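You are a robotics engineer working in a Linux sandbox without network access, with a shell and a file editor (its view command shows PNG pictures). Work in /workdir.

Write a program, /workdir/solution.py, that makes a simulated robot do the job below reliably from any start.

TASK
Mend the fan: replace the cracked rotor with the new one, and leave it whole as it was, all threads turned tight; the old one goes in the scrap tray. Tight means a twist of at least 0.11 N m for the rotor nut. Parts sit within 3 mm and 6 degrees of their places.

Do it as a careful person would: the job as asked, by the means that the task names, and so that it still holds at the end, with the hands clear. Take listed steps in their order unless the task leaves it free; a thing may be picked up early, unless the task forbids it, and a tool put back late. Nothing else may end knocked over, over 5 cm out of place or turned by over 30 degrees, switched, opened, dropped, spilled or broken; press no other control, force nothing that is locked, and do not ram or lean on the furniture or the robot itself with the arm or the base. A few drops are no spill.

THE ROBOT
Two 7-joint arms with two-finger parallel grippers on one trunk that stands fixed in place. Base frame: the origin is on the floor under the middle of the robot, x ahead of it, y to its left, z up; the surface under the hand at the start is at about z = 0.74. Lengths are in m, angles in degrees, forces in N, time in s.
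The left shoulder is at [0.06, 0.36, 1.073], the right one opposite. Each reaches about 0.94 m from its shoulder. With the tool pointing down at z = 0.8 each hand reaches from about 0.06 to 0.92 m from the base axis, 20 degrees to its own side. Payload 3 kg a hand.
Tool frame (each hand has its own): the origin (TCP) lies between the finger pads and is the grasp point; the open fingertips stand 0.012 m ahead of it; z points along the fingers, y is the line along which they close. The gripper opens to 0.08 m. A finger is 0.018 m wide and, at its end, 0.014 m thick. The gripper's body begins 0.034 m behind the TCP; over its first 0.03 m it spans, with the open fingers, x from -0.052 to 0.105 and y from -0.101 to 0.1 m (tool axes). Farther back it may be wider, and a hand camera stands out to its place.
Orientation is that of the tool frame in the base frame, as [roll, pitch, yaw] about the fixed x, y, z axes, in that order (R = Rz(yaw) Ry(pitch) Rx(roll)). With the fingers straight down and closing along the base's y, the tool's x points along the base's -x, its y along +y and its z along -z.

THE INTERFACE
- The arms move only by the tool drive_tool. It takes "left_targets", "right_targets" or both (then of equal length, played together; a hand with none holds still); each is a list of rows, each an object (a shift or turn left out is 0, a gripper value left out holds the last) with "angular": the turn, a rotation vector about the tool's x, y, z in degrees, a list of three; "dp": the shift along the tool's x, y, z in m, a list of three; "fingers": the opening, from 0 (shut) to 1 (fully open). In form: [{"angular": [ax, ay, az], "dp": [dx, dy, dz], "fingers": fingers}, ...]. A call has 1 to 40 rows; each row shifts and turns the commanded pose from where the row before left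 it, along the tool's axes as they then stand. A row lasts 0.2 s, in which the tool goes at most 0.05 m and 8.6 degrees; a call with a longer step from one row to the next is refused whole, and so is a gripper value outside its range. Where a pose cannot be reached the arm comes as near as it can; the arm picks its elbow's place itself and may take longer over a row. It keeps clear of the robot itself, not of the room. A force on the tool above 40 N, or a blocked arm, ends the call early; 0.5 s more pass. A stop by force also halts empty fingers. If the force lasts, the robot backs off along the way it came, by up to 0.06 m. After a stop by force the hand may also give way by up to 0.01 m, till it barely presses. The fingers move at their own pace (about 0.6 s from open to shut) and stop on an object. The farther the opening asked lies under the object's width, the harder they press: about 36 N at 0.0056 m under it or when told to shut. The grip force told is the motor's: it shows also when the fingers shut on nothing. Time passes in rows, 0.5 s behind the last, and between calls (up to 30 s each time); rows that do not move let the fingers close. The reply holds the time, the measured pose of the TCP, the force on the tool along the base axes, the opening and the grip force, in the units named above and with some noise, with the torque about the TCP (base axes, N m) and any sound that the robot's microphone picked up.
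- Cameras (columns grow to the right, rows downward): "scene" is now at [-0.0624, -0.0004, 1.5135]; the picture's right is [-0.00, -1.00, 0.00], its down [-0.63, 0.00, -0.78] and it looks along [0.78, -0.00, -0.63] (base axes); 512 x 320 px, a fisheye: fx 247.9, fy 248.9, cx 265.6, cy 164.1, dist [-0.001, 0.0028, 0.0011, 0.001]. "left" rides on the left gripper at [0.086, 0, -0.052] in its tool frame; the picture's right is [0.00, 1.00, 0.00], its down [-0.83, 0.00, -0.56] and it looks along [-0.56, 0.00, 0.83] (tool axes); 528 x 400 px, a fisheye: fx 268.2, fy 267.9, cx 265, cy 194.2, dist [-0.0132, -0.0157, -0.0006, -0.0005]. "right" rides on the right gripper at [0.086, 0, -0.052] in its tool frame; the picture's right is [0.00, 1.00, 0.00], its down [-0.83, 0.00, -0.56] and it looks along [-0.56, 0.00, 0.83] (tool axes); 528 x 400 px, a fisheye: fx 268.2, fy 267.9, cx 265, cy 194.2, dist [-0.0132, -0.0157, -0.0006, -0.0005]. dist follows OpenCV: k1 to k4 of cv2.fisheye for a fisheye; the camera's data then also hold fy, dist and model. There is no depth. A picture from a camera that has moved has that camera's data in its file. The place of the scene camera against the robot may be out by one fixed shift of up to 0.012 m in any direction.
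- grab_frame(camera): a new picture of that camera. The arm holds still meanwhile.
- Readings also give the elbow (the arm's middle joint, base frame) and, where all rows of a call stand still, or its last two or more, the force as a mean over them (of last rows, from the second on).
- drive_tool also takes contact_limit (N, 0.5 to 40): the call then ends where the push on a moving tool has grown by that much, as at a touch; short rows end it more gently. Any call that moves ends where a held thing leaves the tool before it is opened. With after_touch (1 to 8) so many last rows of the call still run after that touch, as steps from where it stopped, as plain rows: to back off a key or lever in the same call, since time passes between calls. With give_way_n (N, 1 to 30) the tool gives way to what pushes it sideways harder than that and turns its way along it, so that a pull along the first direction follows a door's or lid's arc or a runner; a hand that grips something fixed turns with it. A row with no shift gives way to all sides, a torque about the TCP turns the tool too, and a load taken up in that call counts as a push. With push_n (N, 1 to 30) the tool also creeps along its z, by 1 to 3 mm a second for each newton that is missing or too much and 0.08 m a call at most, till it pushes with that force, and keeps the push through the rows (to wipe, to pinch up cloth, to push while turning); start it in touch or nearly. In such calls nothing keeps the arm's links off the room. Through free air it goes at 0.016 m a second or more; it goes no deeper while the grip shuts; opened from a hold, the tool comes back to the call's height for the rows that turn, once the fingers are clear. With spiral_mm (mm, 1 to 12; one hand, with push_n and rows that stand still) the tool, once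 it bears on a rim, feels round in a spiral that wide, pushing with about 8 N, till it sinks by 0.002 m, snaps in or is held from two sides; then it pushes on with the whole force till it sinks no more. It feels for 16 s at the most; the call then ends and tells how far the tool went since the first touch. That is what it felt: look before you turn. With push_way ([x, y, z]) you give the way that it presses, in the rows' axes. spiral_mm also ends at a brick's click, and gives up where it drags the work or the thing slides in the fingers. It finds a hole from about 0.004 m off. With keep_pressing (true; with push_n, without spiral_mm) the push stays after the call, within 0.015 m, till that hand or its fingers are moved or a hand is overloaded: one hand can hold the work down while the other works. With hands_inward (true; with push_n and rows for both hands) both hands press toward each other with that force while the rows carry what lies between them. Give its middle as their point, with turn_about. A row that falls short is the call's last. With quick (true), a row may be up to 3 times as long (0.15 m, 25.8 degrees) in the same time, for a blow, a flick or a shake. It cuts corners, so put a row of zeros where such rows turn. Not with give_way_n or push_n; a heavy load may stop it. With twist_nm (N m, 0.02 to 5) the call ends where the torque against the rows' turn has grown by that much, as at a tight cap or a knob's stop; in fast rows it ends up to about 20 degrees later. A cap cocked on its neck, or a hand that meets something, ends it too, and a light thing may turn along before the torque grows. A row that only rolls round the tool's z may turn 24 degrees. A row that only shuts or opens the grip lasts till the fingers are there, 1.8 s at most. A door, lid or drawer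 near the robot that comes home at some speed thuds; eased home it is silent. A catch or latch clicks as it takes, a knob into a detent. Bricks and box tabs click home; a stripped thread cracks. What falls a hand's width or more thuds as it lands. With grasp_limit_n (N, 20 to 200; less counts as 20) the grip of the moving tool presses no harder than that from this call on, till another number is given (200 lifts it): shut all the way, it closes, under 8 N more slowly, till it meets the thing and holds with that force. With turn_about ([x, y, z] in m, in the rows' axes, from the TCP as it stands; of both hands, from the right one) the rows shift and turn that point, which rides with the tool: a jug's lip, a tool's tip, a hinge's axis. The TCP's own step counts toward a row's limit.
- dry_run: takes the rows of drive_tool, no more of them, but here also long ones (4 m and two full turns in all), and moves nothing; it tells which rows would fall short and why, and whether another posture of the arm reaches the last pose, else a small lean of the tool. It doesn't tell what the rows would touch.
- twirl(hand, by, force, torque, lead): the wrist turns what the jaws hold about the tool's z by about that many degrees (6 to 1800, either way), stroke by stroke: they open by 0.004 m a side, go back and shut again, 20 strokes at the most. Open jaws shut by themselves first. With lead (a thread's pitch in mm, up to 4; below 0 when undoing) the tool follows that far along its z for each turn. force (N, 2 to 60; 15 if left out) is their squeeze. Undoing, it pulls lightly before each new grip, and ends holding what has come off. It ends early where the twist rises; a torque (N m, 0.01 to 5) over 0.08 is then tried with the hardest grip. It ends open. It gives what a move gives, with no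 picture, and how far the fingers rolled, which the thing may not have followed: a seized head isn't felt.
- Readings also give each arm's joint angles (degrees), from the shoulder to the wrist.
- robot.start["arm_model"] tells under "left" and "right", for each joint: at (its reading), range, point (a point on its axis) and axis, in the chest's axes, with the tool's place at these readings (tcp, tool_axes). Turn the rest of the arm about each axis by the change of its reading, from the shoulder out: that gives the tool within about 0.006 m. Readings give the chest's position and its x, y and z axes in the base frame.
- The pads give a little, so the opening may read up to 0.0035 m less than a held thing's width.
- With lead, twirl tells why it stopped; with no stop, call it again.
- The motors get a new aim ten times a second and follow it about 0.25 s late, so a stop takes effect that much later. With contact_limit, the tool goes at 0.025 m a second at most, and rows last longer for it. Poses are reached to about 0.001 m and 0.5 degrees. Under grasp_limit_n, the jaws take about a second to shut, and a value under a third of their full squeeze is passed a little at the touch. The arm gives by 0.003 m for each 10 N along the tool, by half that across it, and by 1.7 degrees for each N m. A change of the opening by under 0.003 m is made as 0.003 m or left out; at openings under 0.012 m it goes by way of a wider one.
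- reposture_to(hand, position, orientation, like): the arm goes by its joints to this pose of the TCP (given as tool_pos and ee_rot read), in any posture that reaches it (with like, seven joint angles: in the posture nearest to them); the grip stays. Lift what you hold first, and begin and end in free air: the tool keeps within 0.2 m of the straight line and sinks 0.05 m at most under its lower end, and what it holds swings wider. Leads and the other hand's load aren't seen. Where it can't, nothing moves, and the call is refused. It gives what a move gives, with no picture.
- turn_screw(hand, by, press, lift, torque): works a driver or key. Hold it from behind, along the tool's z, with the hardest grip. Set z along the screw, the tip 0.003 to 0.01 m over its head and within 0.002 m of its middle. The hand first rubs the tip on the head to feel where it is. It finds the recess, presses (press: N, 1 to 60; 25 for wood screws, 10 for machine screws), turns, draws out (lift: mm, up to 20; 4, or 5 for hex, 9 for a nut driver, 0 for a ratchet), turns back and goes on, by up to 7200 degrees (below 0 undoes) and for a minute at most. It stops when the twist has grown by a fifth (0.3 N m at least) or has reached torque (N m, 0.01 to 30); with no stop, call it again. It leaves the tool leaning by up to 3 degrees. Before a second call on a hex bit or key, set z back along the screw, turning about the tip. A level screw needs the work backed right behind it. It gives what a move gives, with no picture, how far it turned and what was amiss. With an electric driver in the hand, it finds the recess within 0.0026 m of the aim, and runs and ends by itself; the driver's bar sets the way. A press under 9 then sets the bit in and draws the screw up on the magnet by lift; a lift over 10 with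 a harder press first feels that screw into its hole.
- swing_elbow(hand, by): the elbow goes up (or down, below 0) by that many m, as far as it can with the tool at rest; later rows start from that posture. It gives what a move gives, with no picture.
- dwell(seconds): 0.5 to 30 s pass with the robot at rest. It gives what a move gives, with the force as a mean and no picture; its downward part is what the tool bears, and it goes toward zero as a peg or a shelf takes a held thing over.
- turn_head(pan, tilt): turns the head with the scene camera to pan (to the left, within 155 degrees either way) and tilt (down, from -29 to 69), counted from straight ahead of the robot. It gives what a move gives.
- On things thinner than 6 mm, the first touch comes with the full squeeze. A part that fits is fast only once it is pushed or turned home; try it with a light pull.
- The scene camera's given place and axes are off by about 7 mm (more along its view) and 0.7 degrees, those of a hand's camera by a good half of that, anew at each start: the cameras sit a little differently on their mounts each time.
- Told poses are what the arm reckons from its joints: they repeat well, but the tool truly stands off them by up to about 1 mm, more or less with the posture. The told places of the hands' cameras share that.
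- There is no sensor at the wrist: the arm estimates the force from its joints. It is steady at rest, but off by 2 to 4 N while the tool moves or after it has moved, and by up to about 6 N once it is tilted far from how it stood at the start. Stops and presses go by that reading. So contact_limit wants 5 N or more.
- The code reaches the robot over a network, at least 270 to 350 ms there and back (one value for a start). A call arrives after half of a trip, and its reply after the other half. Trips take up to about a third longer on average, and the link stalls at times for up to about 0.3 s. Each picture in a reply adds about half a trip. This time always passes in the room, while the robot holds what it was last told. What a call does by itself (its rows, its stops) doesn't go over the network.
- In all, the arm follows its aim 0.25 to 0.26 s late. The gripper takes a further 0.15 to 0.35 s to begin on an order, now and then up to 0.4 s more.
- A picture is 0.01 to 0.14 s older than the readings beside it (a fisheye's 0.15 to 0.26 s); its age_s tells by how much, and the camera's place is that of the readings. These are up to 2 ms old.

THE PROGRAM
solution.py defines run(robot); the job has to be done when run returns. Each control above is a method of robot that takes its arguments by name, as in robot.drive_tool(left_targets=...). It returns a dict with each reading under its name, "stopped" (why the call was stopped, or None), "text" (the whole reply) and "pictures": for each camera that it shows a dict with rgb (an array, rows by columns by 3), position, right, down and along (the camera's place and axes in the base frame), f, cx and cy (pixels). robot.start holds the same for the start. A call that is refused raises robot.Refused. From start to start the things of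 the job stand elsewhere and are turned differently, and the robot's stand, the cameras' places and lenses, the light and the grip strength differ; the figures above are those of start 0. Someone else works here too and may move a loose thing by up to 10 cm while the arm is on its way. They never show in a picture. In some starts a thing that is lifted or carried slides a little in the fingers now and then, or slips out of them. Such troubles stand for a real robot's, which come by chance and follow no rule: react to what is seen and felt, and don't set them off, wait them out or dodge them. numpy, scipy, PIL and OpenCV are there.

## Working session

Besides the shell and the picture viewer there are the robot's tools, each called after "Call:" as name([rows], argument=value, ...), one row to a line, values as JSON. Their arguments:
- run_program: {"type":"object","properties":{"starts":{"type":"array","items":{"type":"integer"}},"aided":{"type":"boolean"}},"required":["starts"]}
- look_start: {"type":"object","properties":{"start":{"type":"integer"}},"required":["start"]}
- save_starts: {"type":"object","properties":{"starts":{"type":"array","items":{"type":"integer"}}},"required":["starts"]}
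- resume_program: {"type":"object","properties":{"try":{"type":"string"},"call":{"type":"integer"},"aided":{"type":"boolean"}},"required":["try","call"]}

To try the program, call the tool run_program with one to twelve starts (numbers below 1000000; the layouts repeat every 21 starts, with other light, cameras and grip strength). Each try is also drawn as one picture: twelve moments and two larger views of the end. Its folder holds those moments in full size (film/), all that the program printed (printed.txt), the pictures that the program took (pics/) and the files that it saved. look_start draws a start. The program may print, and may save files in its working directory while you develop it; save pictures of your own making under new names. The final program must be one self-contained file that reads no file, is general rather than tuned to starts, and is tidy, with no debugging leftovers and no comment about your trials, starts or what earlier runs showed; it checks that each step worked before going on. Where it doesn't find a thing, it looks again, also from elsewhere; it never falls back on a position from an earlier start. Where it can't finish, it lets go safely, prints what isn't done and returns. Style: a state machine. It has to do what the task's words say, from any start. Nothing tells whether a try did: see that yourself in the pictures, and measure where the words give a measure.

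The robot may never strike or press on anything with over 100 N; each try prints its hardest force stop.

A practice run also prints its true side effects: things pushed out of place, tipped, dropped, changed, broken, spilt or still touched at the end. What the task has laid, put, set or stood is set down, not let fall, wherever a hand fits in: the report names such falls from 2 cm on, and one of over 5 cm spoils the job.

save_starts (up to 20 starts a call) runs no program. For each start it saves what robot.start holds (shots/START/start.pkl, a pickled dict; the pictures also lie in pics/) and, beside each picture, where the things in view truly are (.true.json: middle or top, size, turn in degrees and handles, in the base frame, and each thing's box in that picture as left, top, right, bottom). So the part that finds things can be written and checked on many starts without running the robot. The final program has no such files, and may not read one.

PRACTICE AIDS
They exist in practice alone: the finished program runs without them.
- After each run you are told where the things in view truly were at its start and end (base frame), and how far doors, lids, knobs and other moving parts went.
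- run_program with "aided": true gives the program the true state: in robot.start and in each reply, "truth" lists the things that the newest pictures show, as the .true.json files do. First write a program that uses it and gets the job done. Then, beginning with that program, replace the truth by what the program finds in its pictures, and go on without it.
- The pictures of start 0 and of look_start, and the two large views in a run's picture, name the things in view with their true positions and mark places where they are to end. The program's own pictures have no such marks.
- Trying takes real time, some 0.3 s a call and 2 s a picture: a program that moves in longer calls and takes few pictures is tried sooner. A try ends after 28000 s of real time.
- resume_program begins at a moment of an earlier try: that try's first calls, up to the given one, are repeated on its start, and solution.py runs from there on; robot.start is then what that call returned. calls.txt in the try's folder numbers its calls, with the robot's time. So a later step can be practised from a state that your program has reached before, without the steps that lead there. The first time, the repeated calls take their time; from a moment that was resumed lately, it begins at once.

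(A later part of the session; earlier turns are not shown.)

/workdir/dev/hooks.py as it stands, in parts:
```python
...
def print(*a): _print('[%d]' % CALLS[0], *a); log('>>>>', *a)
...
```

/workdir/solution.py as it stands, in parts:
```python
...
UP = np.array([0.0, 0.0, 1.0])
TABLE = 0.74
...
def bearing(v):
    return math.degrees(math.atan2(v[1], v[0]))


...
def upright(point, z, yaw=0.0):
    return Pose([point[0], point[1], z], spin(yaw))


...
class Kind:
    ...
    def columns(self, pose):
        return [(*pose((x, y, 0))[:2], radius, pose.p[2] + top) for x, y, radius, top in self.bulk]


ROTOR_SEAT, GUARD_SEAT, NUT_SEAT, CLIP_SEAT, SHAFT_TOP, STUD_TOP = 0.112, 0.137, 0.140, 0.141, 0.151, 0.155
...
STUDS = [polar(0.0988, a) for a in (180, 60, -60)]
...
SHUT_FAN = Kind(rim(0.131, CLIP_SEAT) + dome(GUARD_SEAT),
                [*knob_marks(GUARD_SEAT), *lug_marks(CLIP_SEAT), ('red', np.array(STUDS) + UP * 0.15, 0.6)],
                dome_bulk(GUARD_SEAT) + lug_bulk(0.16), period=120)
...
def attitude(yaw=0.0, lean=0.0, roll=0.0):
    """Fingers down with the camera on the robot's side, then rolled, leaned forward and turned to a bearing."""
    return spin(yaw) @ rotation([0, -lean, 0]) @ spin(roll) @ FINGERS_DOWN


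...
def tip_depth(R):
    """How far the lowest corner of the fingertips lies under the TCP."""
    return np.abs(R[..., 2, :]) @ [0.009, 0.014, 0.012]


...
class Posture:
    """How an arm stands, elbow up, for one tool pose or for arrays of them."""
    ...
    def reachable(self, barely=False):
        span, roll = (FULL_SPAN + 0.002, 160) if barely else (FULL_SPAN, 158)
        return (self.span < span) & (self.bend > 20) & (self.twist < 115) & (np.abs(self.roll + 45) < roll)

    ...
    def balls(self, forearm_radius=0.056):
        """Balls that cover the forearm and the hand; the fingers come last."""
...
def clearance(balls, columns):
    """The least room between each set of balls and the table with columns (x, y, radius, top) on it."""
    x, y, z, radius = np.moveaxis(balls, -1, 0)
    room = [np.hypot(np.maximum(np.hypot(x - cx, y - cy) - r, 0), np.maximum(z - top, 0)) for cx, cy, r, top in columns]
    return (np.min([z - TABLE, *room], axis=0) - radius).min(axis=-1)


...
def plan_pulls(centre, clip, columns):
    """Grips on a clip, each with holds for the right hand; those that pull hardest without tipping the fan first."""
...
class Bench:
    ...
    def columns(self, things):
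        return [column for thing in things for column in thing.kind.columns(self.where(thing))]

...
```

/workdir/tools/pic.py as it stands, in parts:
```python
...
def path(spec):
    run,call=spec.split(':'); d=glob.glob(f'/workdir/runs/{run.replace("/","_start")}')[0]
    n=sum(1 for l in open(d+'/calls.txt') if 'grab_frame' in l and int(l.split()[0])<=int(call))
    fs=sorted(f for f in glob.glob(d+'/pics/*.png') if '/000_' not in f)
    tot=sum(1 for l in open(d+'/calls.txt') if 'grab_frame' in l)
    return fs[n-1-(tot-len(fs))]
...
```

```bash
cd /workdir && grep -n -A14 'thread_on.settle' runs/043_start23/log.txt | grep -v -e ' T ' -e grab_frame | tail -42 | cut -c1-220; ls runs/043_start16/pics | grep -E '^(40[89]|41[06]|42[01]|430|432)'; grep -A1 -E '^(408|410|416|421|430) ' runs/043_start16/log.txt | cut -c1-700
```

```text
611-403 1286.9 L thread_on.sink.feel [0.7504,0.0094,0.9015] [-179.7,-0.1,132.5] [0.1,0.4,0.1] Mz -0.13 o 0.015 g 30.4 TOUCH
612-404 1288.3 L push_on.release.jaws [0.7504,0.0094,0.9015] [-179.7,-0.2,132.5] [0.0,0.4,-0.8] Mz -0.13 o 0.026 g 0.1 
613-405 1289.7 L push_on.release.move [0.7501,0.0094,0.9306] [-179.7,-0.2,132.5] [0.1,0.7,-0.3] Mz -0.03 o 0.026 g 0.0 
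614-406 1292.2 L travel.follow.move [0.7281,0.0213,0.9999] [-179.8,-0.2,153.0] [0.5,0.7,0.9] Mz -0.14 o 0.08 g 0.1 
617-      spot clip True [0.7509 0.008  0.881 ] yaw -5.7 tilt 0.0 q 0.89
618-408 1296.5 L travel.follow.move [0.7506,0.0078,0.9205] [-179.8,-0.1,132.7] [-0.5,-0.4,-1.2] Mz -0.03 o 0.0 g 23.5 
619-409 1298.9 L press_home.bear_down.feel [0.7507,0.0075,0.9119] [-179.8,-0.1,132.7] [-0.2,0.7,0.9] Mz 0.01 o 0.0 g 23.5 TOUCH
620-410 1300.3 L press_home.bear_down.move [0.7509,0.0076,0.9117] [-179.9,0.0,132.7] [-2.5,2.0,6.5] Mz 0.02 o 0.0 g 23.4 
621-411 1301.7 L press_home.bear_down.move [0.7509,0.0079,0.9115] [-179.9,0.3,132.6] [-2.1,0.9,11.7] Mz 0.01 o 0.0 g 23.5 
622-412 1303.3 L press_home.bear_down.move [0.7505,0.008,0.9105] [180.0,0.3,132.7] [-4.4,1.0,16.5] Mz -0.15 o 0.0 g 23.2 heard: snap
623-413 1305.3 L push_on.press_home.move [0.7513,0.0082,0.9228] [-179.8,-0.1,132.6] [-1.1,-1.0,-2.1] Mz -0.32 o 0.0 g 22.9 
624-414 1308.0 L travel.follow.move [0.6867,0.1087,1.0001] [-179.6,0.1,158.1] [0.2,1.1,-2.5] Mz -0.36 o 0.08 g 0.1 
--
648:428 1344.6 L thread_on.settle.feel [0.7665,0.1792,0.9183] [-179.7,-0.6,-142.8] [-0.2,0.0,0.3] Mz -0.09 o 0.015 g 30.6 
649:429 1345.6 L thread_on.settle.feel [0.7665,0.1792,0.9183] [-179.7,-0.6,-142.8] [-0.3,0.0,0.3] Mz -0.1 o 0.015 g 29.9 
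650:430 1346.6 L thread_on.settle.feel [0.7658,0.1782,0.9173] [-179.7,-0.6,-142.8] [0.8,0.5,-0.6] Mz -0.16 o 0.015 g 29.8 
651-431 1349.0 L thread_on.sink.feel [0.7666,0.1788,0.9094] [-179.7,-0.6,-142.8] [0.0,1.2,-1.2] Mz -0.01 o 0.015 g 30.0 TOUCH
652-432 1350.0 L thread_on.sink.move [0.7666,0.1787,0.9094] [-179.7,-0.6,-142.8] [-0.2,1.0,-1.3] Mz -0.01 o 0.015 g 29.6 
653-433 1351.2 L thread_on.sink.feel [0.7671,0.1788,0.9095] [-179.7,-0.6,-142.8] [0.1,1.1,-0.8] Mz 0.07 o 0.015 g 29.8 TOUCH
654-434 1354.9 L push_on.thread_on.seek [0.7664,0.1794,0.9012] [-179.6,-0.4,-142.8] [-0.8,-0.1,1.2] Mz -0.07 o 0.015 g 30.4 the left tool went since the first touch: [-0.0009, 0.0005, -0.0082] | stopped in row 10 (left h
655-435 1356.4 L push_on.release.jaws [0.7664,0.1794,0.9011] [-179.6,-0.4,-142.8] [-0.4,-0.2,-0.6] Mz -0.08 o 0.026 g 0.1 
656-436 1357.6 L push_on.release.move [0.7668,0.1794,0.9314] [-179.5,-0.4,-142.8] [-0.7,0.5,0.1] Mz -0.23 o 0.026 g 0.2 
657-437 1360.9 L travel.follow.move [0.7421,0.1845,0.9997] [-179.8,0.2,165.8] [-0.1,0.4,0.0] Mz -0.15 o 0.0798 g 0.0 
660-      spot clip True [0.7666 0.1786 0.881 ] yaw 0.2 tilt 0.0 q 0.93
661-439 1366.0 L travel.follow.move [0.7672,0.1788,0.9205] [-179.9,0.0,-142.8] [-0.5,1.0,-0.6] Mz -0.25 o 0.0 g 21.7 
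662-440 1368.4 L press_home.bear_down.feel [0.7677,0.1782,0.9121] [-179.9,0.0,-142.8] [0.2,1.0,1.0] Mz -0.09 o 0.0 g 22.1 TOUCH
663-441 1370.0 L press_home.bear_down.move [0.7674,0.1784,0.9119] [-179.7,0.2,-142.9] [-0.9,2.2,7.1] Mz -0.16 o 0.0 g 22.5 
664-442 1371.5 L press_home.bear_down.move [0.7676,0.1785,0.9118] [-179.6,0.3,-142.8] [-0.8,1.8,13.2] Mz -0.16 o 0.0 g 22.1 
--
694:462 1419.7 L thread_on.settle.feel [0.6095,0.1083,0.9172] [180.0,0.0,165.5] [0.9,-1.0,-0.8] Mz -0.11 o 0.015 g 30.0 
695-463 1422.0 L thread_on.sink.feel [0.6097,0.1085,0.9098] [180.0,0.0,165.5] [0.7,-0.5,0.3] Mz -0.1 o 0.015 g 30.2 TOUCH
696-464 1423.1 L thread_on.sink.move [0.6097,0.1084,0.9099] [180.0,0.0,165.5] [0.7,-0.7,0.2] Mz -0.1 o 0.015 g 29.8 
697-465 1424.7 L thread_on.sink.feel [0.61,0.1087,0.9095] [180.0,0.0,165.5] [0.0,0.2,-0.3] Mz -0.05 o 0.015 g 30.0 TOUCH
698-466 1440.5 L push_on.thread_on.seek [0.6018,0.1122,0.9012] [-179.8,0.4,165.4] [-0.9,-1.7,7.4] Mz -0.1 o 0.015 g 30.2 the left tool went since the first touch: [-0.0084, 0.0032, 0.0]
699-467 1442.4 L push_on.release.jaws [0.6018,0.112,0.9014] [-179.8,0.5,165.4] [-0.3,-0.1,-0.3] Mz -0.27 o 0.026 g 0.2 
700-468 1443.6 L push_on.release.move [0.6005,0.1141,0.9262] [-179.9,0.0,165.4] [0.2,0.6,-0.3] Mz -0.15 o 0.026 g 0.1 
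701-469 1445.9 L travel.follow.move [0.587,0.1196,0.995] [-180.0,-0.4,155.3] [0.2,-0.5,-1.3] Mz -0.2 o 0.08 g 0.0 
704-      spot clip True [0.6023 0.1109 0.881 ] yaw -5.2 tilt 0.0 q 1.00
705-471 1450.0 L travel.follow.move [0.6024,0.1103,0.9211] [-179.9,0.3,165.5] [-0.7,-0.9,-0.3] Mz -0.28 o 0.0 g 23.7 
706-472 1452.4 L press_home.bear_down.feel [0.6027,0.1104,0.912] [-179.9,0.2,165.5] [1.4,0.2,0.5] Mz -0.3 o 0.0 g 23.8 TOUCH
707-473 1453.8 L press_home.bear_down.move [0.6026,0.1106,0.9119] [-179.9,0.4,165.5] [-1.5,0.5,7.8] Mz -0.33 o 0.0 g 23.6 
708-474 1455.3 L press_home.bear_down.move [0.6026,0.1106,0.9117] [-179.8,0.4,165.4] [-3.1,-0.6,15.3] Mz -0.31 o 0.0 g 23.5 
408 grab_frame left 
      T new rotor [0.71,0.144,0.866] -91.0 0; fan guard [0.699,0.151,0.901] -91.0 0; uard clip [0.762,0.59,0.749] -14.0 0; uard clip [0.743,0.651,0.749] 46.0 0; ked rotor [0.803,-0.257,0.758] -105.0 0
--
410 grab_frame left 
      T new rotor [0.71,0.144,0.866] -91.0 0; fan guard [0.699,0.151,0.901] -91.0 0; uard clip [0.762,0.59,0.749] -14.0 0; uard clip [0.743,0.651,0.749] 46.0 0; ked rotor [0.803,-0.257,0.758] -105.0 0;  desk fan [0.7,0.152,0.816] -90.0 0
--
416 grab_frame left 
      T new rotor [0.71,0.144,0.866] -91.0 0; fan guard [0.699,0.151,0.901] -91.0 0; uard clip [0.762,0.591,0.749] -14.0 0; uard clip [0.743,0.651,0.749] 46.0 0; ked rotor [0.803,-0.257,0.758] -105.0 0;  desk fan [0.7,0.152,0.816] -90.0 0
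--
421 grab_frame left 
      T new rotor [0.71,0.144,0.866] -91.0 0; fan guard [0.699,0.151,0.901] -91.0 0; uard clip [0.758,0.065,0.933] -71.0 0; ked rotor [0.803,-0.257,0.758] -105.0 0;  desk fan [0.7,0.152,0.816] -90.0 0; crap tray [0.805,-0.25,0.752] -90.0 0
--
430 grab_frame left 
      T new rotor [0.712,0.139,0.866] -93.0 0; fan guard [0.702,0.146,0.901] -93.0 0; rotor nut [0.713,0.146,0.891] -180.0 0; uard clip [0.594,0.07,0.749] 16.0 0; uard clip [1.104,0.552,0.748] 93.0 90; ked rotor [0.803,-0.257,0.758] -105.0 0;  desk fan [0.702,0.146,0.816] -93.0 0; crap tray [0.805,-0.25,0.752] -90.0 0
```

```bash
cd /workdir && grep -h 'thread_on.seek' runs/0[234]*/log.txt | awk '{print}' | sed -E 's/ +/ /g' | cut -c1-330 | tail -70; head -5 runs/041_start150/calls.txt | cut -c1-300; grep -c spiral runs/041*/calls.txt
```

```text
400 1238.7 L push_on.thread_on.seek [0.6096,0.1982,0.9018] [179.9,0.8,172.2] [1.3,0.6,1.2] Mz 0.17 o 0.0148 g 32.9 the left tool went since the first touch: [-0.0005, 0.0001, -0.008] | stopped in row 10 (left hand): it sank and bears again, or is held from two sides; the commanded pose is now the measured one
315 1029.4 L push_on.thread_on.seek [0.803,0.0199,0.9029] [179.8,9.3,132.1] [-1.7,0.1,2.7] Mz 0.18 o 0.0148 g 44.0 the left tool went since the first touch: [0.0008, 0.0006, -0.0086] | stopped in row 10 (left hand): it sank and bears again, or is held from two sides; the commanded pose is now the measured one
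343 1083.6 L push_on.thread_on.seek [0.8126,0.1907,0.9012] [-179.7,0.3,-141.5] [-1.0,0.7,1.9] Mz 0.02 o 0.0148 g 43.9 the left tool went since the first touch: [-0.0012, 0.0005, -0.0086] | stopped in row 10 (left hand): it sank and bears again, or is held from two sides; the commanded pose is now the measured one
420 1227.2 L push_on.thread_on.seek [0.7588,0.2858,0.902] [-179.8,0.0,-137.6] [0.4,1.2,2.1] Mz -0.15 o 0.0148 g 36.1 the left tool went since the first touch: [-0.0008, -0.0002, -0.0083] | stopped in row 10 (left hand): it sank and bears again, or is held from two sides; the commanded pose is now the measured one
448 1282.8 L push_on.thread_on.seek [0.6112,0.1999,0.902] [-179.7,-0.1,170.6] [0.5,0.9,2.5] Mz -0.1 o 0.0148 g 36.4 the left tool went since the first touch: [-0.0028, -0.0012, -0.0096] | stopped in row 10 (left hand): it sank and bears again, or is held from two sides; the commanded pose is now the measured one
289 1010.1 L push_on.thread_on.seek [0.7562,0.063,0.9021] [-179.9,0.4,134.7] [-1.7,0.1,-0.9] Mz -0.06 o 0.0148 g 35.7 the left tool went since the first touch: [-0.0001, 0.0004, -0.0079] | stopped in row 10 (left hand): it sank and bears again, or is held from two sides; the commanded pose is now the measured one
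319 1069.7 L push_on.thread_on.seek [0.7624,0.2339,0.9015] [-179.6,0.2,-140.4] [-0.8,0.1,-0.4] Mz 0.04 o 0.0148 g 35.5 the left tool went since the first touch: [-0.0005, -0.0005, -0.0084] | stopped in row 10 (left hand): it sank and bears again, or is held from two sides; the commanded pose is now the measured one
347 1129.0 L push_on.thread_on.seek [0.6108,0.1558,0.9027] [-179.9,-0.3,168.3] [-1.4,0.2,0.6] Mz -0.13 o 0.0148 g 35.7 the left tool went since the first touch: [-0.0004, 0.0005, -0.0077] | stopped in row 10 (left hand): it sank and bears again, or is held from two sides; the commanded pose is now the measured one
454 1545.0 L push_on.thread_on.seek [0.808,0.062,0.9044] [-180.0,6.0,137.0] [0.4,0.6,0.6] Mz 0.11 o 0.0146 g 42.4 the left tool went since the first touch: [-0.0005, 0.0006, -0.007] | stopped in row 10 (left hand): it sank and bears again, or is held from two sides; the commanded pose is now the measured one
484 1602.0 L push_on.thread_on.seek [0.8092,0.2334,0.9016] [-179.8,0.2,-139.1] [-0.8,0.8,0.5] Mz 0.12 o 0.0149 g 41.8 the left tool went since the first touch: [-0.0001, 0.0003, -0.0081] | stopped in row 10 (left hand): it sank and bears again, or is held from two sides; the commanded pose is now the measured one
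301 986.0 L push_on.thread_on.seek [0.8115,0.3345,0.9026] [-179.9,0.2,-138.8] [-0.9,0.7,1.7] Mz -0.19 o 0.0147 g 36.9 the left tool went since the first touch: [-0.0001, 0.001, -0.0092] | stopped in row 10 (left hand): it sank and bears again, or is held from two sides; the commanded pose is now the measured one
329 1041.0 L push_on.thread_on.seek [0.6626,0.2514,0.9026] [-179.8,0.3,169.9] [-2.1,2.2,2.8] Mz -0.17 o 0.015 g 36.9 the left tool went since the first touch: [-0.0006, 0.0001, -0.0082] | stopped in row 10 (left hand): it sank and bears again, or is held from two sides; the commanded pose is now the measured one
270 952.0 L push_on.thread_on.seek [0.8069,0.1128,0.9022] [179.7,0.6,135.4] [0.5,-0.7,3.5] Mz 0.06 o 0.0152 g 29.6 the left tool went since the first touch: [0.0001, 0.0011, -0.0089] | stopped in row 10 (left hand): it sank and bears again, or is held from two sides; the commanded pose is now the measured one
330 1068.5 L push_on.thread_on.seek [0.6598,0.2009,0.9018] [-179.7,0.3,169.2] [0.7,-1.2,2.1] Mz 0.09 o 0.0152 g 29.5 the left tool went since the first touch: [-0.0011, -0.001, -0.0088] | stopped in row 10 (left hand): it sank and bears again, or is held from two sides; the commanded pose is now the measured one
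418 1416.5 L push_on.thread_on.seek [0.8118,0.1863,0.9015] [179.9,0.0,58.6] [-0.2,-0.9,0.7] Mz 0.11 o 0.015 g 36.0 the left tool went since the first touch: [-0.0009, 0.0002, -0.0085] | stopped in row 10 (left hand): it sank and bears again, or is held from two sides; the commanded pose is now the measured one
448 1474.8 L push_on.thread_on.seek [0.6608,0.1034,0.9018] [-179.8,0.4,168.7] [1.0,-1.2,2.5] Mz 0.15 o 0.0149 g 35.8 the left tool went since the first touch: [-0.0005, 0.0, -0.0077] | stopped in row 10 (left hand): it sank and bears again, or is held from two sides; the commanded pose is now the measured one
417 1227.5 L push_on.thread_on.seek [0.7595,0.1641,0.9016] [-179.9,0.1,137.9] [2.1,-0.4,1.2] Mz -0.12 o 0.0148 g 43.6 the left tool went since the first touch: [0.0001, 0.0005, -0.0084] | stopped in row 10 (left hand): it sank and bears again, or is held from two sides; the commanded pose is now the measured one
445 1282.3 L push_on.thread_on.seek [0.76,0.3342,0.9023] [179.9,0.3,-137.9] [1.9,2.6,2.9] Mz 0.0 o 0.0148 g 44.5 the left tool went since the first touch: [-0.0005, 0.0005, -0.0087] | stopped in row 10 (left hand): it sank and bears again, or is held from two sides; the commanded pose is now the measured one
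473 1337.4 L push_on.thread_on.seek [0.6096,0.2563,0.9024] [179.5,0.2,168.2] [1.0,0.9,1.9] Mz -0.03 o 0.0148 g 44.3 the left tool went since the first touch: [-0.0011, 0.0, -0.0086] | stopped in row 10 (left hand): it sank and bears again, or is held from two sides; the commanded pose is now the measured one
294 1028.1 L push_on.thread_on.seek [0.8145,0.1903,0.9013] [-179.4,0.1,-140.8] [-0.3,-0.2,7.1] Mz 0.13 o 0.0148 g 39.1 the left tool went since the first touch: [0.0026, 0.0048, -0.0003]
305 1025.6 L push_on.thread_on.seek [0.7521,0.0098,0.9019] [179.8,0.4,134.9] [-0.2,-0.9,4.2] Mz -0.1 o 0.015 g 33.5 the left tool went since the first touch: [0.0, 0.0004, -0.008] | stopped in row 10 (left hand): it sank and bears again, or is held from two sides; the commanded pose is now the measured one
360 1138.3 L push_on.thread_on.seek [0.6092,0.1055,0.9021] [-179.9,0.1,167.3] [0.5,-0.7,4.0] Mz -0.12 o 0.0147 g 34.2 the left tool went since the first touch: [-0.0003, 0.0008, -0.0088] | stopped in row 10 (left hand): it sank and bears again, or is held from two sides; the commanded pose is now the measured one
334 1107.5 L push_on.thread_on.seek [0.7561,0.3351,0.902] [-179.8,0.1,-136.8] [-3.3,1.7,3.0] Mz -0.04 o 0.0147 g 34.9 the left tool went since the first touch: [-0.0001, -0.0003, -0.008] | stopped in row 10 (left hand): it sank and bears again, or is held from two sides; the commanded pose is now the measured one
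317 1117.5 L push_on.thread_on.seek [0.7598,0.1155,0.902] [-179.8,0.1,138.2] [-1.3,-1.0,0.9] Mz 0.06 o 0.0148 g 33.4 the left tool went since the first touch: [-0.0005, -0.0002, -0.0082] | stopped in row 10 (left hand): it sank and bears again, or is held from two sides; the commanded pose is now the measured one
349 1177.5 L push_on.thread_on.seek [0.7582,0.2862,0.9021] [-179.8,0.0,-137.3] [-0.7,0.0,0.1] Mz 0.21 o 0.0151 g 32.4 the left tool went since the first touch: [-0.0003, -0.0004, -0.0076] | stopped in row 10 (left hand): it sank and bears again, or is held from two sides; the commanded pose is now the measured one
424 1429.9 L push_on.thread_on.seek [0.7611,0.2375,0.9012] [180.0,-2.5,-138.8] [-0.3,-1.0,-0.1] Mz -0.08 o 0.0148 g 35.7 the left tool went since the first touch: [-0.0011, -0.0004, -0.0089] | stopped in row 10 (left hand): it sank and bears again, or is held from two sides; the commanded pose is now the measured one
366 1285.2 L push_on.thread_on.seek [0.8117,0.0628,0.9027] [-179.8,-6.1,-41.5] [-1.0,1.5,0.2] Mz -0.06 o 0.0149 g 41.8 the left tool went since the first touch: [-0.0001, 0.0004, -0.0081] | stopped in row 10 (left hand): it sank and bears again, or is held from two sides; the commanded pose is now the measured one
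396 1363.5 L push_on.thread_on.seek [0.8053,0.2339,0.902] [-179.9,0.0,-135.8] [-0.7,1.7,0.9] Mz -0.02 o 0.0149 g 42.0 the left tool went since the first touch: [-0.0002, -0.0006, -0.008] | stopped in row 10 (left hand): it sank and bears again, or is held from two sides; the commanded pose is now the measured one
288 1008.9 L push_on.thread_on.seek [0.8072,0.1612,0.9027] [-179.4,-9.1,-80.4] [0.8,0.6,1.2] Mz -0.13 o 0.015 g 37.1 the left tool went since the first touch: [-0.0008, -0.0015, -0.0081] | stopped in row 10 (left hand): it sank and bears again, or is held from two sides; the commanded pose is now the measured one
324 1094.3 L push_on.thread_on.seek [0.8078,0.3305,0.9045] [179.8,17.3,77.0] [0.4,1.8,4.4] Mz -0.17 o 0.0148 g 36.6 the left tool went since the first touch: [-0.0009, 0.0002, -0.0082] | stopped in row 10 (left hand): it sank and bears again, or is held from two sides; the commanded pose is now the measured one
377 1263.8 L push_on.thread_on.seek [0.6606,0.2026,0.9018] [-179.9,0.0,170.4] [2.0,-0.4,1.4] Mz 0.06 o 0.0152 g 30.3 the left tool went since the first touch: [-0.001, -0.0002, -0.0088] | stopped in row 10 (left hand): it sank and bears again, or is held from two sides; the commanded pose is now the measured one
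409 1366.8 L push_on.thread_on.seek [0.8115,0.1864,0.902] [180.0,-0.2,-138.6] [0.6,-0.5,3.2] Mz 0.21 o 0.015 g 36.2 the left tool went since the first touch: [-0.0008, 0.0001, -0.0085] | stopped in row 10 (left hand): it sank and bears again, or is held from two sides; the commanded pose is now the measured one
473 1546.7 L push_on.thread_on.seek [0.7588,0.1433,0.901] [-179.8,0.5,132.6] [0.6,-0.1,1.2] Mz -0.09 o 0.0148 g 44.3 the left tool went since the first touch: [-0.0003, 0.0006, -0.0083] | stopped in row 10 (left hand): it sank and bears again, or is held from two sides; the commanded pose is now the measured one
503 1613.5 L push_on.thread_on.seek [0.7665,0.3125,0.9016] [180.0,0.3,-141.0] [2.2,-0.5,2.1] Mz -0.23 o 0.0149 g 44.1 the left tool went since the first touch: [-0.0002, 0.0001, -0.0079] | stopped in row 10 (left hand): it sank and bears again, or is held from two sides; the commanded pose is now the measured one
450 1468.9 L push_on.thread_on.seek [0.8052,0.1838,0.906] [-179.6,0.1,-136.8] [3.2,0.8,-1.4] Mz 0.03 o 0.015 g 39.2 the left tool went since the first touch: [-0.0032, -0.0015, -0.0059] | stopped in row 10 (left hand): it sank and bears again, or is held from two sides; the commanded pose is now the measured one
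500 1620.2 L push_on.thread_on.seek [0.8076,0.1857,0.9022] [179.5,0.1,60.3] [1.1,0.3,1.3] Mz 0.01 o 0.0148 g 38.6 the left tool went since the first touch: [-0.0017, -0.0001, -0.0095] | stopped in row 10 (left hand): it sank and bears again, or is held from two sides; the commanded pose is now the measured one
316 1114.5 L push_on.thread_on.seek [0.8059,0.1634,0.9014] [-179.8,0.5,135.4] [0.1,1.5,2.0] Mz 0.02 o 0.0147 g 37.9 the left tool went since the first touch: [0.0007, 0.0027, -0.0098] | stopped in row 10 (left hand): it sank and bears again, or is held from two sides; the commanded pose is now the measured one
347 1179.3 L push_on.thread_on.seek [0.8098,0.3319,0.9026] [-179.7,0.6,-139.0] [0.0,0.9,0.4] Mz -0.02 o 0.015 g 38.1 the left tool went since the first touch: [-0.0001, 0.0001, -0.0083] | stopped in row 10 (left hand): it sank and bears again, or is held from two sides; the commanded pose is now the measured one
379 1267.0 L push_on.thread_on.seek [0.6532,0.2568,0.9005] [-179.7,0.8,168.9] [1.7,-2.9,7.2] Mz -0.03 o 0.015 g 37.7 the left tool went since the first touch: [-0.006, 0.0041, -0.001]
332 1146.5 L push_on.thread_on.seek [0.8035,0.1141,0.9019] [-179.9,-0.1,135.8] [0.5,0.5,1.1] Mz -0.14 o 0.015 g 31.8 the left tool went since the first touch: [0.001, 0.0034, -0.0098] | stopped in row 10 (left hand): it sank and bears again, or is held from two sides; the commanded pose is now the measured one
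362 1211.0 L push_on.thread_on.seek [0.8062,0.283,0.9011] [-179.8,0.5,-138.4] [0.7,0.3,2.0] Mz 0.03 o 0.015 g 32.4 the left tool went since the first touch: [-0.0008, -0.0002, -0.0087] | stopped in row 10 (left hand): it sank and bears again, or is held from two sides; the commanded pose is now the measured one
391 1275.3 L push_on.thread_on.seek [0.6578,0.1992,0.903] [-179.7,0.2,170.2] [0.5,-0.1,1.8] Mz -0.07 o 0.015 g 31.9 the left tool went since the first touch: [-0.0009, 0.0003, -0.0078] | stopped in row 10 (left hand): it sank and bears again, or is held from two sides; the commanded pose is now the measured one
310 1082.9 L push_on.thread_on.seek [0.759,0.1146,0.9026] [-180.0,0.2,137.9] [1.0,-0.9,-0.3] Mz 0.19 o 0.0148 g 32.8 the left tool went since the first touch: [-0.0001, 0.0004, -0.0075] | stopped in row 10 (left hand): it sank and bears again, or is held from two sides; the commanded pose is now the measured one
340 1147.8 L push_on.thread_on.seek [0.7571,0.2854,0.9017] [-179.7,0.2,-137.1] [-0.1,0.1,-0.4] Mz 0.16 o 0.0148 g 32.4 the left tool went since the first touch: [-0.0008, -0.0007, -0.0087] | stopped in row 10 (left hand): it sank and bears again, or is held from two sides; the commanded pose is now the measured one
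415 1407.6 L push_on.thread_on.seek [0.6606,0.1003,0.9018] [-179.6,0.4,171.2] [-0.7,-0.4,1.1] Mz 0.05 o 0.0152 g 31.6 the left tool went since the first touch: [-0.0003, -0.0004, -0.0082] | stopped in row 10 (left hand): it sank and bears again, or is held from two sides; the commanded pose is now the measured one
438 1499.7 L push_on.thread_on.seek [0.809,0.235,0.9044] [179.9,11.8,77.6] [-0.2,1.8,2.7] Mz 0.04 o 0.0148 g 41.7 the left tool went since the first touch: [-0.0005, 0.0011, -0.0085] | stopped in row 10 (left hand): it sank and bears again, or is held from two sides; the commanded pose is now the measured one
469 1574.8 L push_on.thread_on.seek [0.6607,0.15,0.9025] [179.8,0.3,170.5] [-1.2,1.7,1.5] Mz 0.01 o 0.0149 g 41.8 the left tool went since the first touch: [-0.0014, 0.0, -0.0088] | stopped in row 10 (left hand): it sank and bears again, or is held from two sides; the commanded pose is now the measured one
608 2106.6 L push_on.thread_on.seek [0.7554,0.0629,0.9016] [179.8,-0.1,135.6] [1.9,-0.4,-0.7] Mz 0.16 o 0.015 g 36.9 the left tool went since the first touch: [-0.0004, 0.0002, -0.008] | stopped in row 10 (left hand): it sank and bears again, or is held from two sides; the commanded pose is now the measured one
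498 1613.1 L push_on.thread_on.seek [0.6099,0.2501,0.9013] [-179.8,0.3,170.0] [-0.8,0.2,-0.3] Mz -0.07 o 0.015 g 35.5 the left tool went since the first touch: [-0.0005, -0.0007, -0.0079] | stopped in row 10 (left hand): it sank and bears again, or is held from two sides; the commanded pose is now the measured one
480 1559.2 L push_on.thread_on.seek [0.7595,0.2862,0.9018] [-179.2,0.3,-138.7] [-1.5,-1.0,0.3] Mz 0.01 o 0.0151 g 33.5 the left tool went since the first touch: [-0.0003, -0.0001, -0.0081] | stopped in row 10 (left hand): it sank and bears again, or is held from two sides; the commanded pose is now the measured one
569 1889.4 L push_on.thread_on.seek [0.7594,0.2384,0.9048] [179.4,14.7,77.9] [-0.2,-1.0,0.8] Mz -0.05 o 0.0148 g 33.0 the left tool went since the first touch: [-0.0008, 0.0003, -0.0085] | stopped in row 10 (left hand): it sank and bears again, or is held from two sides; the commanded pose is now the measured one
426 1480.6 L push_on.thread_on.seek [0.7535,0.0572,0.9011] [179.9,0.8,137.6] [8.1,-11.9,4.7] Mz 0.01 o 0.015 g 37.2 the left tool went since the first touch: [-0.0043, -0.0089, 0.0001]
498 1547.8 L push_on.thread_on.seek [0.6086,0.1529,0.9019] [-179.7,0.3,169.3] [1.2,0.6,-1.2] Mz 0.09 o 0.0148 g 37.9 the left tool went since the first touch: [-0.0003, 0.0005, -0.0083] | stopped in row 10 (left hand): it sank and bears again, or is held from two sides; the commanded pose is now the measured one
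434 1440.6 L push_on.thread_on.seek [0.8122,0.1874,0.9013] [-179.8,0.2,-139.3] [2.6,-2.0,1.3] Mz 0.12 o 0.0151 g 35.8 the left tool went since the first touch: [-0.0029, -0.0001, -0.0101] | stopped in row 10 (left hand): it sank and bears again, or is held from two sides; the commanded pose is now the measured one
465 1507.9 L push_on.thread_on.seek [0.6619,0.1047,0.9018] [179.9,0.1,169.2] [1.4,-0.4,2.5] Mz 0.1 o 0.0149 g 36.6 the left tool went since the first touch: [-0.0003, 0.0001, -0.0078] | stopped in row 10 (left hand): it sank and bears again, or is held from two sides; the commanded pose is now the measured one
434 1354.9 L push_on.thread_on.seek [0.7664,0.1794,0.9012] [-179.6,-0.4,-142.8] [-0.8,-0.1,1.2] Mz -0.07 o 0.015 g 30.4 the left tool went since the first touch: [-0.0009, 0.0005, -0.0082] | stopped in row 10 (left hand): it sank and bears again, or is held from two sides; the commanded pose is now the measured one
466 1440.5 L push_on.thread_on.seek [0.6018,0.1122,0.9012] [-179.8,0.4,165.4] [-0.9,-1.7,7.4] Mz -0.1 o 0.015 g 30.2 the left tool went since the first touch: [-0.0084, 0.0032, 0.0]
273 873.6 L mount.thread_on.seek [0.7094,0.2505,0.8904] [-179.6,-0.8,-150.4] [0.7,-0.6,1.4] Mz 0.07 o 0.0365 g 41.7 the left tool went since the first touch: [0.0009, 0.001, 0.0001] | stopped in row 10 (left hand): it sank and bears again, or is held from two sides; the commanded pose is now the measured one
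451 1481.7 L push_on.thread_on.seek [0.7474,0.1515,0.9037] [179.8,-11.6,133.6] [6.7,-10.2,6.1] Mz -0.01 o 0.0148 g 44.0 the left tool went since the first touch: [-0.0038, -0.0095, 0.0001]
302 1037.3 L push_on.thread_on.seek [0.7547,0.1109,0.9018] [179.8,0.3,135.1] [-2.6,0.1,1.8] Mz 0.04 o 0.015 g 39.4 the left tool went since the first touch: [-0.0015, 0.0029, -0.01] | stopped in row 10 (left hand): it sank and bears again, or is held from two sides; the commanded pose is now the measured one
365 1177.5 L push_on.thread_on.seek [0.6102,0.2039,0.9025] [-179.7,0.3,168.3] [-1.9,0.5,2.3] Mz 0.08 o 0.015 g 39.3 the left tool went since the first touch: [-0.0035, 0.0025, -0.0097] | stopped in row 10 (left hand): it sank and bears again, or is held from two sides; the commanded pose is now the measured one
634 2012.4 L close.thread_on.seek [0.7569,0.0974,0.9305] [179.6,0.1,125.7] [1.0,3.3,5.7] Mz 0.01 o 0.0403 g 37.3 the left tool went since the first touch: [-0.0031, -0.0004, -0.0036]
434 1436.1 L push_on.thread_on.seek [0.7576,0.1144,0.9025] [179.9,0.2,138.9] [-2.0,-0.1,1.9] Mz 0.09 o 0.015 g 37.9 the left tool went since the first touch: [-0.0008, 0.0005, -0.0079] | stopped in row 10 (left hand): it sank and bears again, or is held from two sides; the commanded pose is now the measured one
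492 1567.5 L push_on.thread_on.seek [0.6088,0.1987,0.9016] [-179.9,0.5,172.5] [-1.3,0.0,0.7] Mz 0.1 o 0.015 g 38.1 the left tool went since the first touch: [-0.002, 0.0028, -0.0097] | stopped in row 10 (left hand): it sank and bears again, or is held from two sides; the commanded pose is now the measured one
334 1106.0 L push_on.thread_on.seek [0.7566,0.0599,0.9017] [179.8,0.7,136.9] [-1.0,1.6,-0.8] Mz -0.03 o 0.0148 g 38.2 the left tool went since the first touch: [-0.0019, -0.0008, -0.0089] | stopped in row 10 (left hand): it sank and bears again, or is held from two sides; the commanded pose is now the measured one
369 1190.9 L push_on.thread_on.seek [0.7575,0.2318,0.9016] [-179.7,0.1,-137.9] [0.0,1.2,0.6] Mz -0.11 o 0.0148 g 38.1 the left tool went since the first touch: [-0.0007, 0.0008, -0.0082] | stopped in row 10 (left hand): it sank and bears again, or is held from two sides; the commanded pose is now the measured one
402 1262.7 L push_on.thread_on.seek [0.608,0.1457,0.9012] [179.9,0.4,170.8] [0.4,2.6,2.6] Mz -0.15 o 0.0148 g 37.7 the left tool went since the first touch: [-0.0012, 0.0002, -0.0084] | stopped in row 10 (left hand): it sank and bears again, or is held from two sides; the commanded pose is now the measured one
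274 1067.1 L close.thread_on.seek [0.717,0.0993,0.9389] [-179.9,-1.0,113.1] [1.5,-0.5,0.5] Mz 0.15 o 0.0403 g 40.4 the left tool went since the first touch: [0.0044, 0.0002, -0.0065] | stopped in row 10 (left hand): it sank and bears again, or is held from two sides; the commanded pose is now the measured one
550 1787.6 L push_on.thread_on.seek [0.7601,0.1872,0.9022] [-179.7,0.5,-138.4] [0.8,0.9,2.1] Mz 0.1 o 0.0146 g 42.4 the left tool went since the first touch: [-0.0003, 0.0004, -0.0084] | stopped in row 10 (left hand): it sank and bears again, or is held from two sides; the commanded pose is now the measured one
707 2294.5 L push_on.thread_on.seek [0.6108,0.1006,0.9023] [180.0,0.0,170.4] [-0.7,1.4,2.6] Mz 0.11 o 0.0148 g 42.5 the left tool went since the first touch: [-0.0001, 0.0004, -0.008] | stopped in row 10 (left hand): it sank and bears again, or is held from two sides; the commanded pose is now the measured one
1 0.4 s grab_frame
2 0.9 s grab_frame
3 5.2 s drive_tool
4 9.6 s drive_tool
5 10.0 s grab_frame
runs/041_start150/calls.txt:0
runs/041_start154/calls.txt:0
runs/041_start155/calls.txt:0
runs/041_start157/calls.txt:0
runs/041_start163/calls.txt:0
runs/041_start164/calls.txt:0
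runs/041_start165/calls.txt:0
runs/041_start166/calls.txt:0
runs/041_start167/calls.txt:0
runs/041_start168/calls.txt:0
runs/041_start169/calls.txt:0
runs/041_start170/calls.txt:0
```

```bash
cd /workdir && cat runs/043_start22/printed.txt runs/043_start27/printed.txt | cut -c1-200; grep -n -B12 'no firm grip' runs/043_start22/log.txt | grep -v -e ' T ' | head -40 | cut -c1-220; grep -n -B8 'no firm grip' runs/043_start27/log.txt | grep -v -e ' T ' | head -30 | cut -c1-220
```

```text
[275] DROP ['clip', 0, -0.11, 0.05] [0.6512 0.1541 0.84  ]
[282] While trying to press the clips home: the clip slipped out of the fingers.
[403] While trying to press the clips home: the fan offers no firm grip.
[481] The fan is mended and the cracked rotor is in the tray.
[318] DROP ['clip', 0, -0.05, -0.11] [ 0.7106 -0.0077  0.77  ]
[326] While trying to press the clips home: the clip slipped out of the fingers.
[354] While trying to press the clips home: the fan offers no firm grip.
[372] While trying to press the clips home: the fan offers no firm grip.
[390] While trying to press the clips home: the fan offers no firm grip.
[408] While trying to press the clips home: the fan offers no firm grip.
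[437] While trying to press the clips home: a clip did not snap home.
[582] While trying to press the clips home: loose parts had to come off, to move the fan away from the clip.
[595] While trying to put the guard back: the guard slipped out of the fingers.
[639] Not done: press the clips home; lay the cracked rotor in the scrap tray.
591-396 1348.2 L press_home.bear_down.move [0.8114,0.0139,0.9123] [-179.8,-12.8,-43.6] [1.4,-1.7,25.8] Mz 0.05 o 0.0 g 27.7 
592-397 1349.6 L press_home.bear_down.move [0.8111,0.0129,0.912] [-179.7,-13.0,-43.7] [2.8,-2.0,31.4] Mz -0.05 o 0.0 g 27.7 
593-398 1350.8 L press_home.bear_down.move [0.8114,0.0122,0.9117] [-179.7,-13.1,-43.6] [3.0,-2.5,34.6] Mz -0.05 o 0.0 g 28.3 
594-399 1353.6 L push_on.press_home.move [0.8112,0.014,0.9228] [179.9,-12.0,-43.6] [1.3,-0.6,-3.0] Mz 0.05 o 0.0 g 28.0 
595-400 1360.6 L travel.follow.move [0.7373,0.1132,0.9994] [-179.9,-0.2,159.9] [0.3,-0.7,1.2] Mz 0.16 o 0.0798 g 0.1 
596-401 grab_frame left 
598-      spot fan True [0.7612 0.1042 0.74  ] yaw -1.8 tilt 0.0 q 0.88
599-402 1363.5 L travel.follow.move [0.7373,0.1132,0.9993] [-179.9,-0.2,159.9] [0.3,-0.8,1.1] Mz 0.15 o 0.0798 g 0.0 
600-403 grab_frame left 
602-      spot fan True [0.7612 0.1042 0.74  ] yaw -1.8 tilt 0.0 q 0.89
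603:>>>> While trying to press the clips home: the fan offers no firm grip.
524-351 1244.0 L travel.follow.move [0.7366,0.1112,0.9999] [180.0,0.2,159.6] [0.7,-0.7,-3.3] Mz 0.06 o 0.08 g 0.1 
525-352 grab_frame left 
527-      spot fan True [0.7605 0.1021 0.74  ] yaw -2.9 tilt 0.0 q 0.83
528-353 1247.1 L travel.follow.move [0.7366,0.1112,0.9999] [180.0,0.2,159.6] [0.6,-0.5,-3.5] Mz 0.07 o 0.08 g 0.1 
529-354 grab_frame left 
531-      spot fan True [0.7605 0.1021 0.74  ] yaw -2.9 tilt 0.0 q 0.83
532:>>>> While trying to press the clips home: the fan offers no firm grip.
--
552-369 1284.6 L travel.follow.move [0.737,0.1105,0.9997] [180.0,0.1,160.0] [0.9,-1.2,-0.3] Mz 0.01 o 0.08 g 0.1 
553-370 grab_frame left 
555-      spot fan True [0.7604 0.1021 0.74  ] yaw -2.6 tilt 0.0 q 0.86
556-371 1287.7 L travel.follow.move [0.737,0.1105,0.9997] [180.0,0.1,160.0] [0.8,-1.3,-0.4] Mz 0.01 o 0.08 g 0.1 
557-372 grab_frame left 
559-      spot fan True [0.7605 0.1021 0.74  ] yaw -2.6 tilt 0.0 q 0.84
560:>>>> While trying to press the clips home: the fan offers no firm grip.
--
580-387 1324.1 L travel.follow.move [0.7368,0.1104,1.0] [-179.9,0.2,159.7] [0.7,-1.7,-1.1] Mz -0.03 o 0.0794 g 0.1 
581-388 grab_frame left 
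583-      spot fan True [0.7599 0.1019 0.74  ] yaw -2.4 tilt 0.0 q 0.87
584-389 1327.2 L travel.follow.move [0.7368,0.1104,1.0] [-179.9,0.2,159.7] [0.5,-1.8,-1.2] Mz -0.02 o 0.0794 g 0.1 
585-390 grab_frame left 
587-      spot fan True [0.76   0.1018 0.74  ] yaw -2.4 tilt 0.0 q 0.89
588:>>>> While trying to press the clips home: the fan offers no firm grip.
--
608-405 1364.3 L travel.follow.move [0.7363,0.11,0.9996] [-180.0,-0.1,159.8] [0.5,0.9,0.3] Mz 0.09 o 0.08 g 0.0 
609-406 grab_frame left 
611-      spot fan True [0.7595 0.1016 0.74  ] yaw -1.5 tilt 0.0 q 0.83
612-407 1367.4 L travel.follow.move [0.7353,0.11,0.9994] [-180.0,-0.1,159.8] [1.3,0.0,0.4] Mz 0.06 o 0.08 g 0.0 
613-408 grab_frame left 
615-      spot fan True [0.7594 0.1014 0.74  ] yaw -1.6 tilt 0.0 q 0.82
```

```bash
cd /workdir && cat > /tmp/t.py <<'E'
import sys; sys.path.insert(0,'/workdir')
import solution as S, numpy as np, itertools
from solution import *
for c,yaw in (((0.76,0.10),0),((0.7605,0.1021),-2.9),((0.7612,0.1042),-1.8),((0.763,0.097),-6),((0.77,0.09),0)):
    fan=upright(c,TABLE,yaw); cols=SHUT_FAN.columns(fan); clip=fan(STUDS[2]+UP*CLIP_SEAT)
    print(c,yaw,len(plan_pulls(fan.p,clip,cols)))
    for skew,flip in itertools.product((0,-16,16),(0,180)):
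        out=[]
        for lean in range(-34,35,2):
            R=attitude(bearing(clip-fan.p)+skew+flip,lean); g=Posture('left',clip+UP*(0.002+tip_depth(R)),R)
            if g.reachable(): out.append((lean,round(float(clearance(g.balls()[:-2],cols))*1000)))
        print('  ',skew,flip,out)
E
OMP_NUM_THREADS=1 python3 /tmp/t.py
```

```text
(0.76, 0.1) 0 1
   0 0 [(12, -6), (14, -10), (16, -13), (18, -17), (20, -20), (22, -21), (24, -21), (26, -21), (28, -21), (30, -21), (32, -21), (34, -21)]
   0 180 []
   -16 0 [(14, -7), (16, -9), (18, -11), (20, -11), (22, -12), (24, -16), (26, -19), (28, -21), (30, -21), (32, -21), (34, -21)]
   -16 180 [(-34, -9), (-32, -6), (-30, -4), (-28, -2), (-26, -1), (-24, 1)]
   16 0 [(10, -1), (12, -4), (14, -7), (16, -9), (18, -11), (20, -11), (22, -12), (24, -16), (26, -19), (28, -21), (30, -21), (32, -21), (34, -21)]
   16 180 [(-12, 11), (-10, 13)]
(0.7605, 0.1021) -2.9 0
   0 0 [(10, -3), (12, -6), (14, -10), (16, -13), (18, -17), (20, -20), (22, -21), (24, -21), (26, -21), (28, -21), (30, -21), (32, -21), (34, -21)]
   0 180 [(-34, -10)]
   -16 0 [(14, -7), (16, -9), (18, -11), (20, -11), (22, -12), (24, -16), (26, -19), (28, -21), (30, -21), (32, -21), (34, -21)]
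   -16 180 [(-34, -9), (-32, -6), (-30, -4), (-28, -2), (-26, -1), (-24, 1), (-22, 3)]
   16 0 [(8, 2), (10, -1), (12, -4), (14, -7), (16, -9), (18, -11), (20, -11), (22, -12), (24, -16), (26, -19), (28, -21), (30, -21), (32, -21), (34, -21)]
   16 180 []
(0.7612, 0.1042) -1.8 0
   0 0 [(10, -3), (12, -6), (14, -10), (16, -13), (18, -17), (20, -20), (22, -21), (24, -21), (26, -21), (28, -21), (30, -21), (32, -21), (34, -21)]
   0 180 []
   -16 0 [(14, -7), (16, -9), (18, -11), (20, -11), (22, -12), (24, -16), (26, -19), (28, -21), (30, -21), (32, -21), (34, -21)]
   -16 180 [(-34, -9), (-32, -6), (-30, -4), (-28, -2), (-26, -1), (-24, 1), (-22, 3)]
   16 0 [(8, 2), (10, -1), (12, -4), (14, -7), (16, -9), (18, -11), (20, -11), (22, -12), (24, -16), (26, -19), (28, -21), (30, -21), (32, -21), (34, -21)]
   16 180 []
(0.763, 0.097) -6 1
   0 0 [(10, -3), (12, -6), (14, -10), (16, -13), (18, -17), (20, -20), (22, -21), (24, -21), (26, -21), (28, -21), (30, -21), (32, -21), (34, -21)]
   0 180 [(-34, -10), (-32, -8)]
   -16 0 [(16, -9), (18, -11), (20, -11), (22, -12), (24, -16), (26, -19), (28, -21), (30, -21), (32, -21), (34, -21)]
   -16 180 [(-34, -9), (-32, -6), (-30, -4), (-28, -2), (-26, -1), (-24, 1), (-22, 3), (-20, 5), (-18, 6)]
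   16 0 [(10, -1), (12, -4), (14, -7), (16, -9), (18, -11), (20, -11), (22, -12), (24, -16), (26, -19), (28, -21), (30, -21), (32, -21), (34, -21)]
   16 180 []
(0.77, 0.09) 0 1
   0 0 [(16, -13), (18, -17), (20, -20), (22, -21), (24, -21), (26, -21), (28, -21), (30, -21), (32, -21), (34, -21)]
   0 180 []
   -16 0 [(22, -12), (24, -16), (26, -19), (28, -21), (30, -21), (32, -21), (34, -21)]
   -16 180 [(-34, -9), (-32, -6), (-30, -4), (-28, -2), (-26, -1)]
   16 0 [(14, -7), (16, -9), (18, -11), (20, -11), (22, -12), (24, -16), (26, -19), (28, -21), (30, -21), (32, -21), (34, -21)]
   16 180 [(-14, 10)]
```

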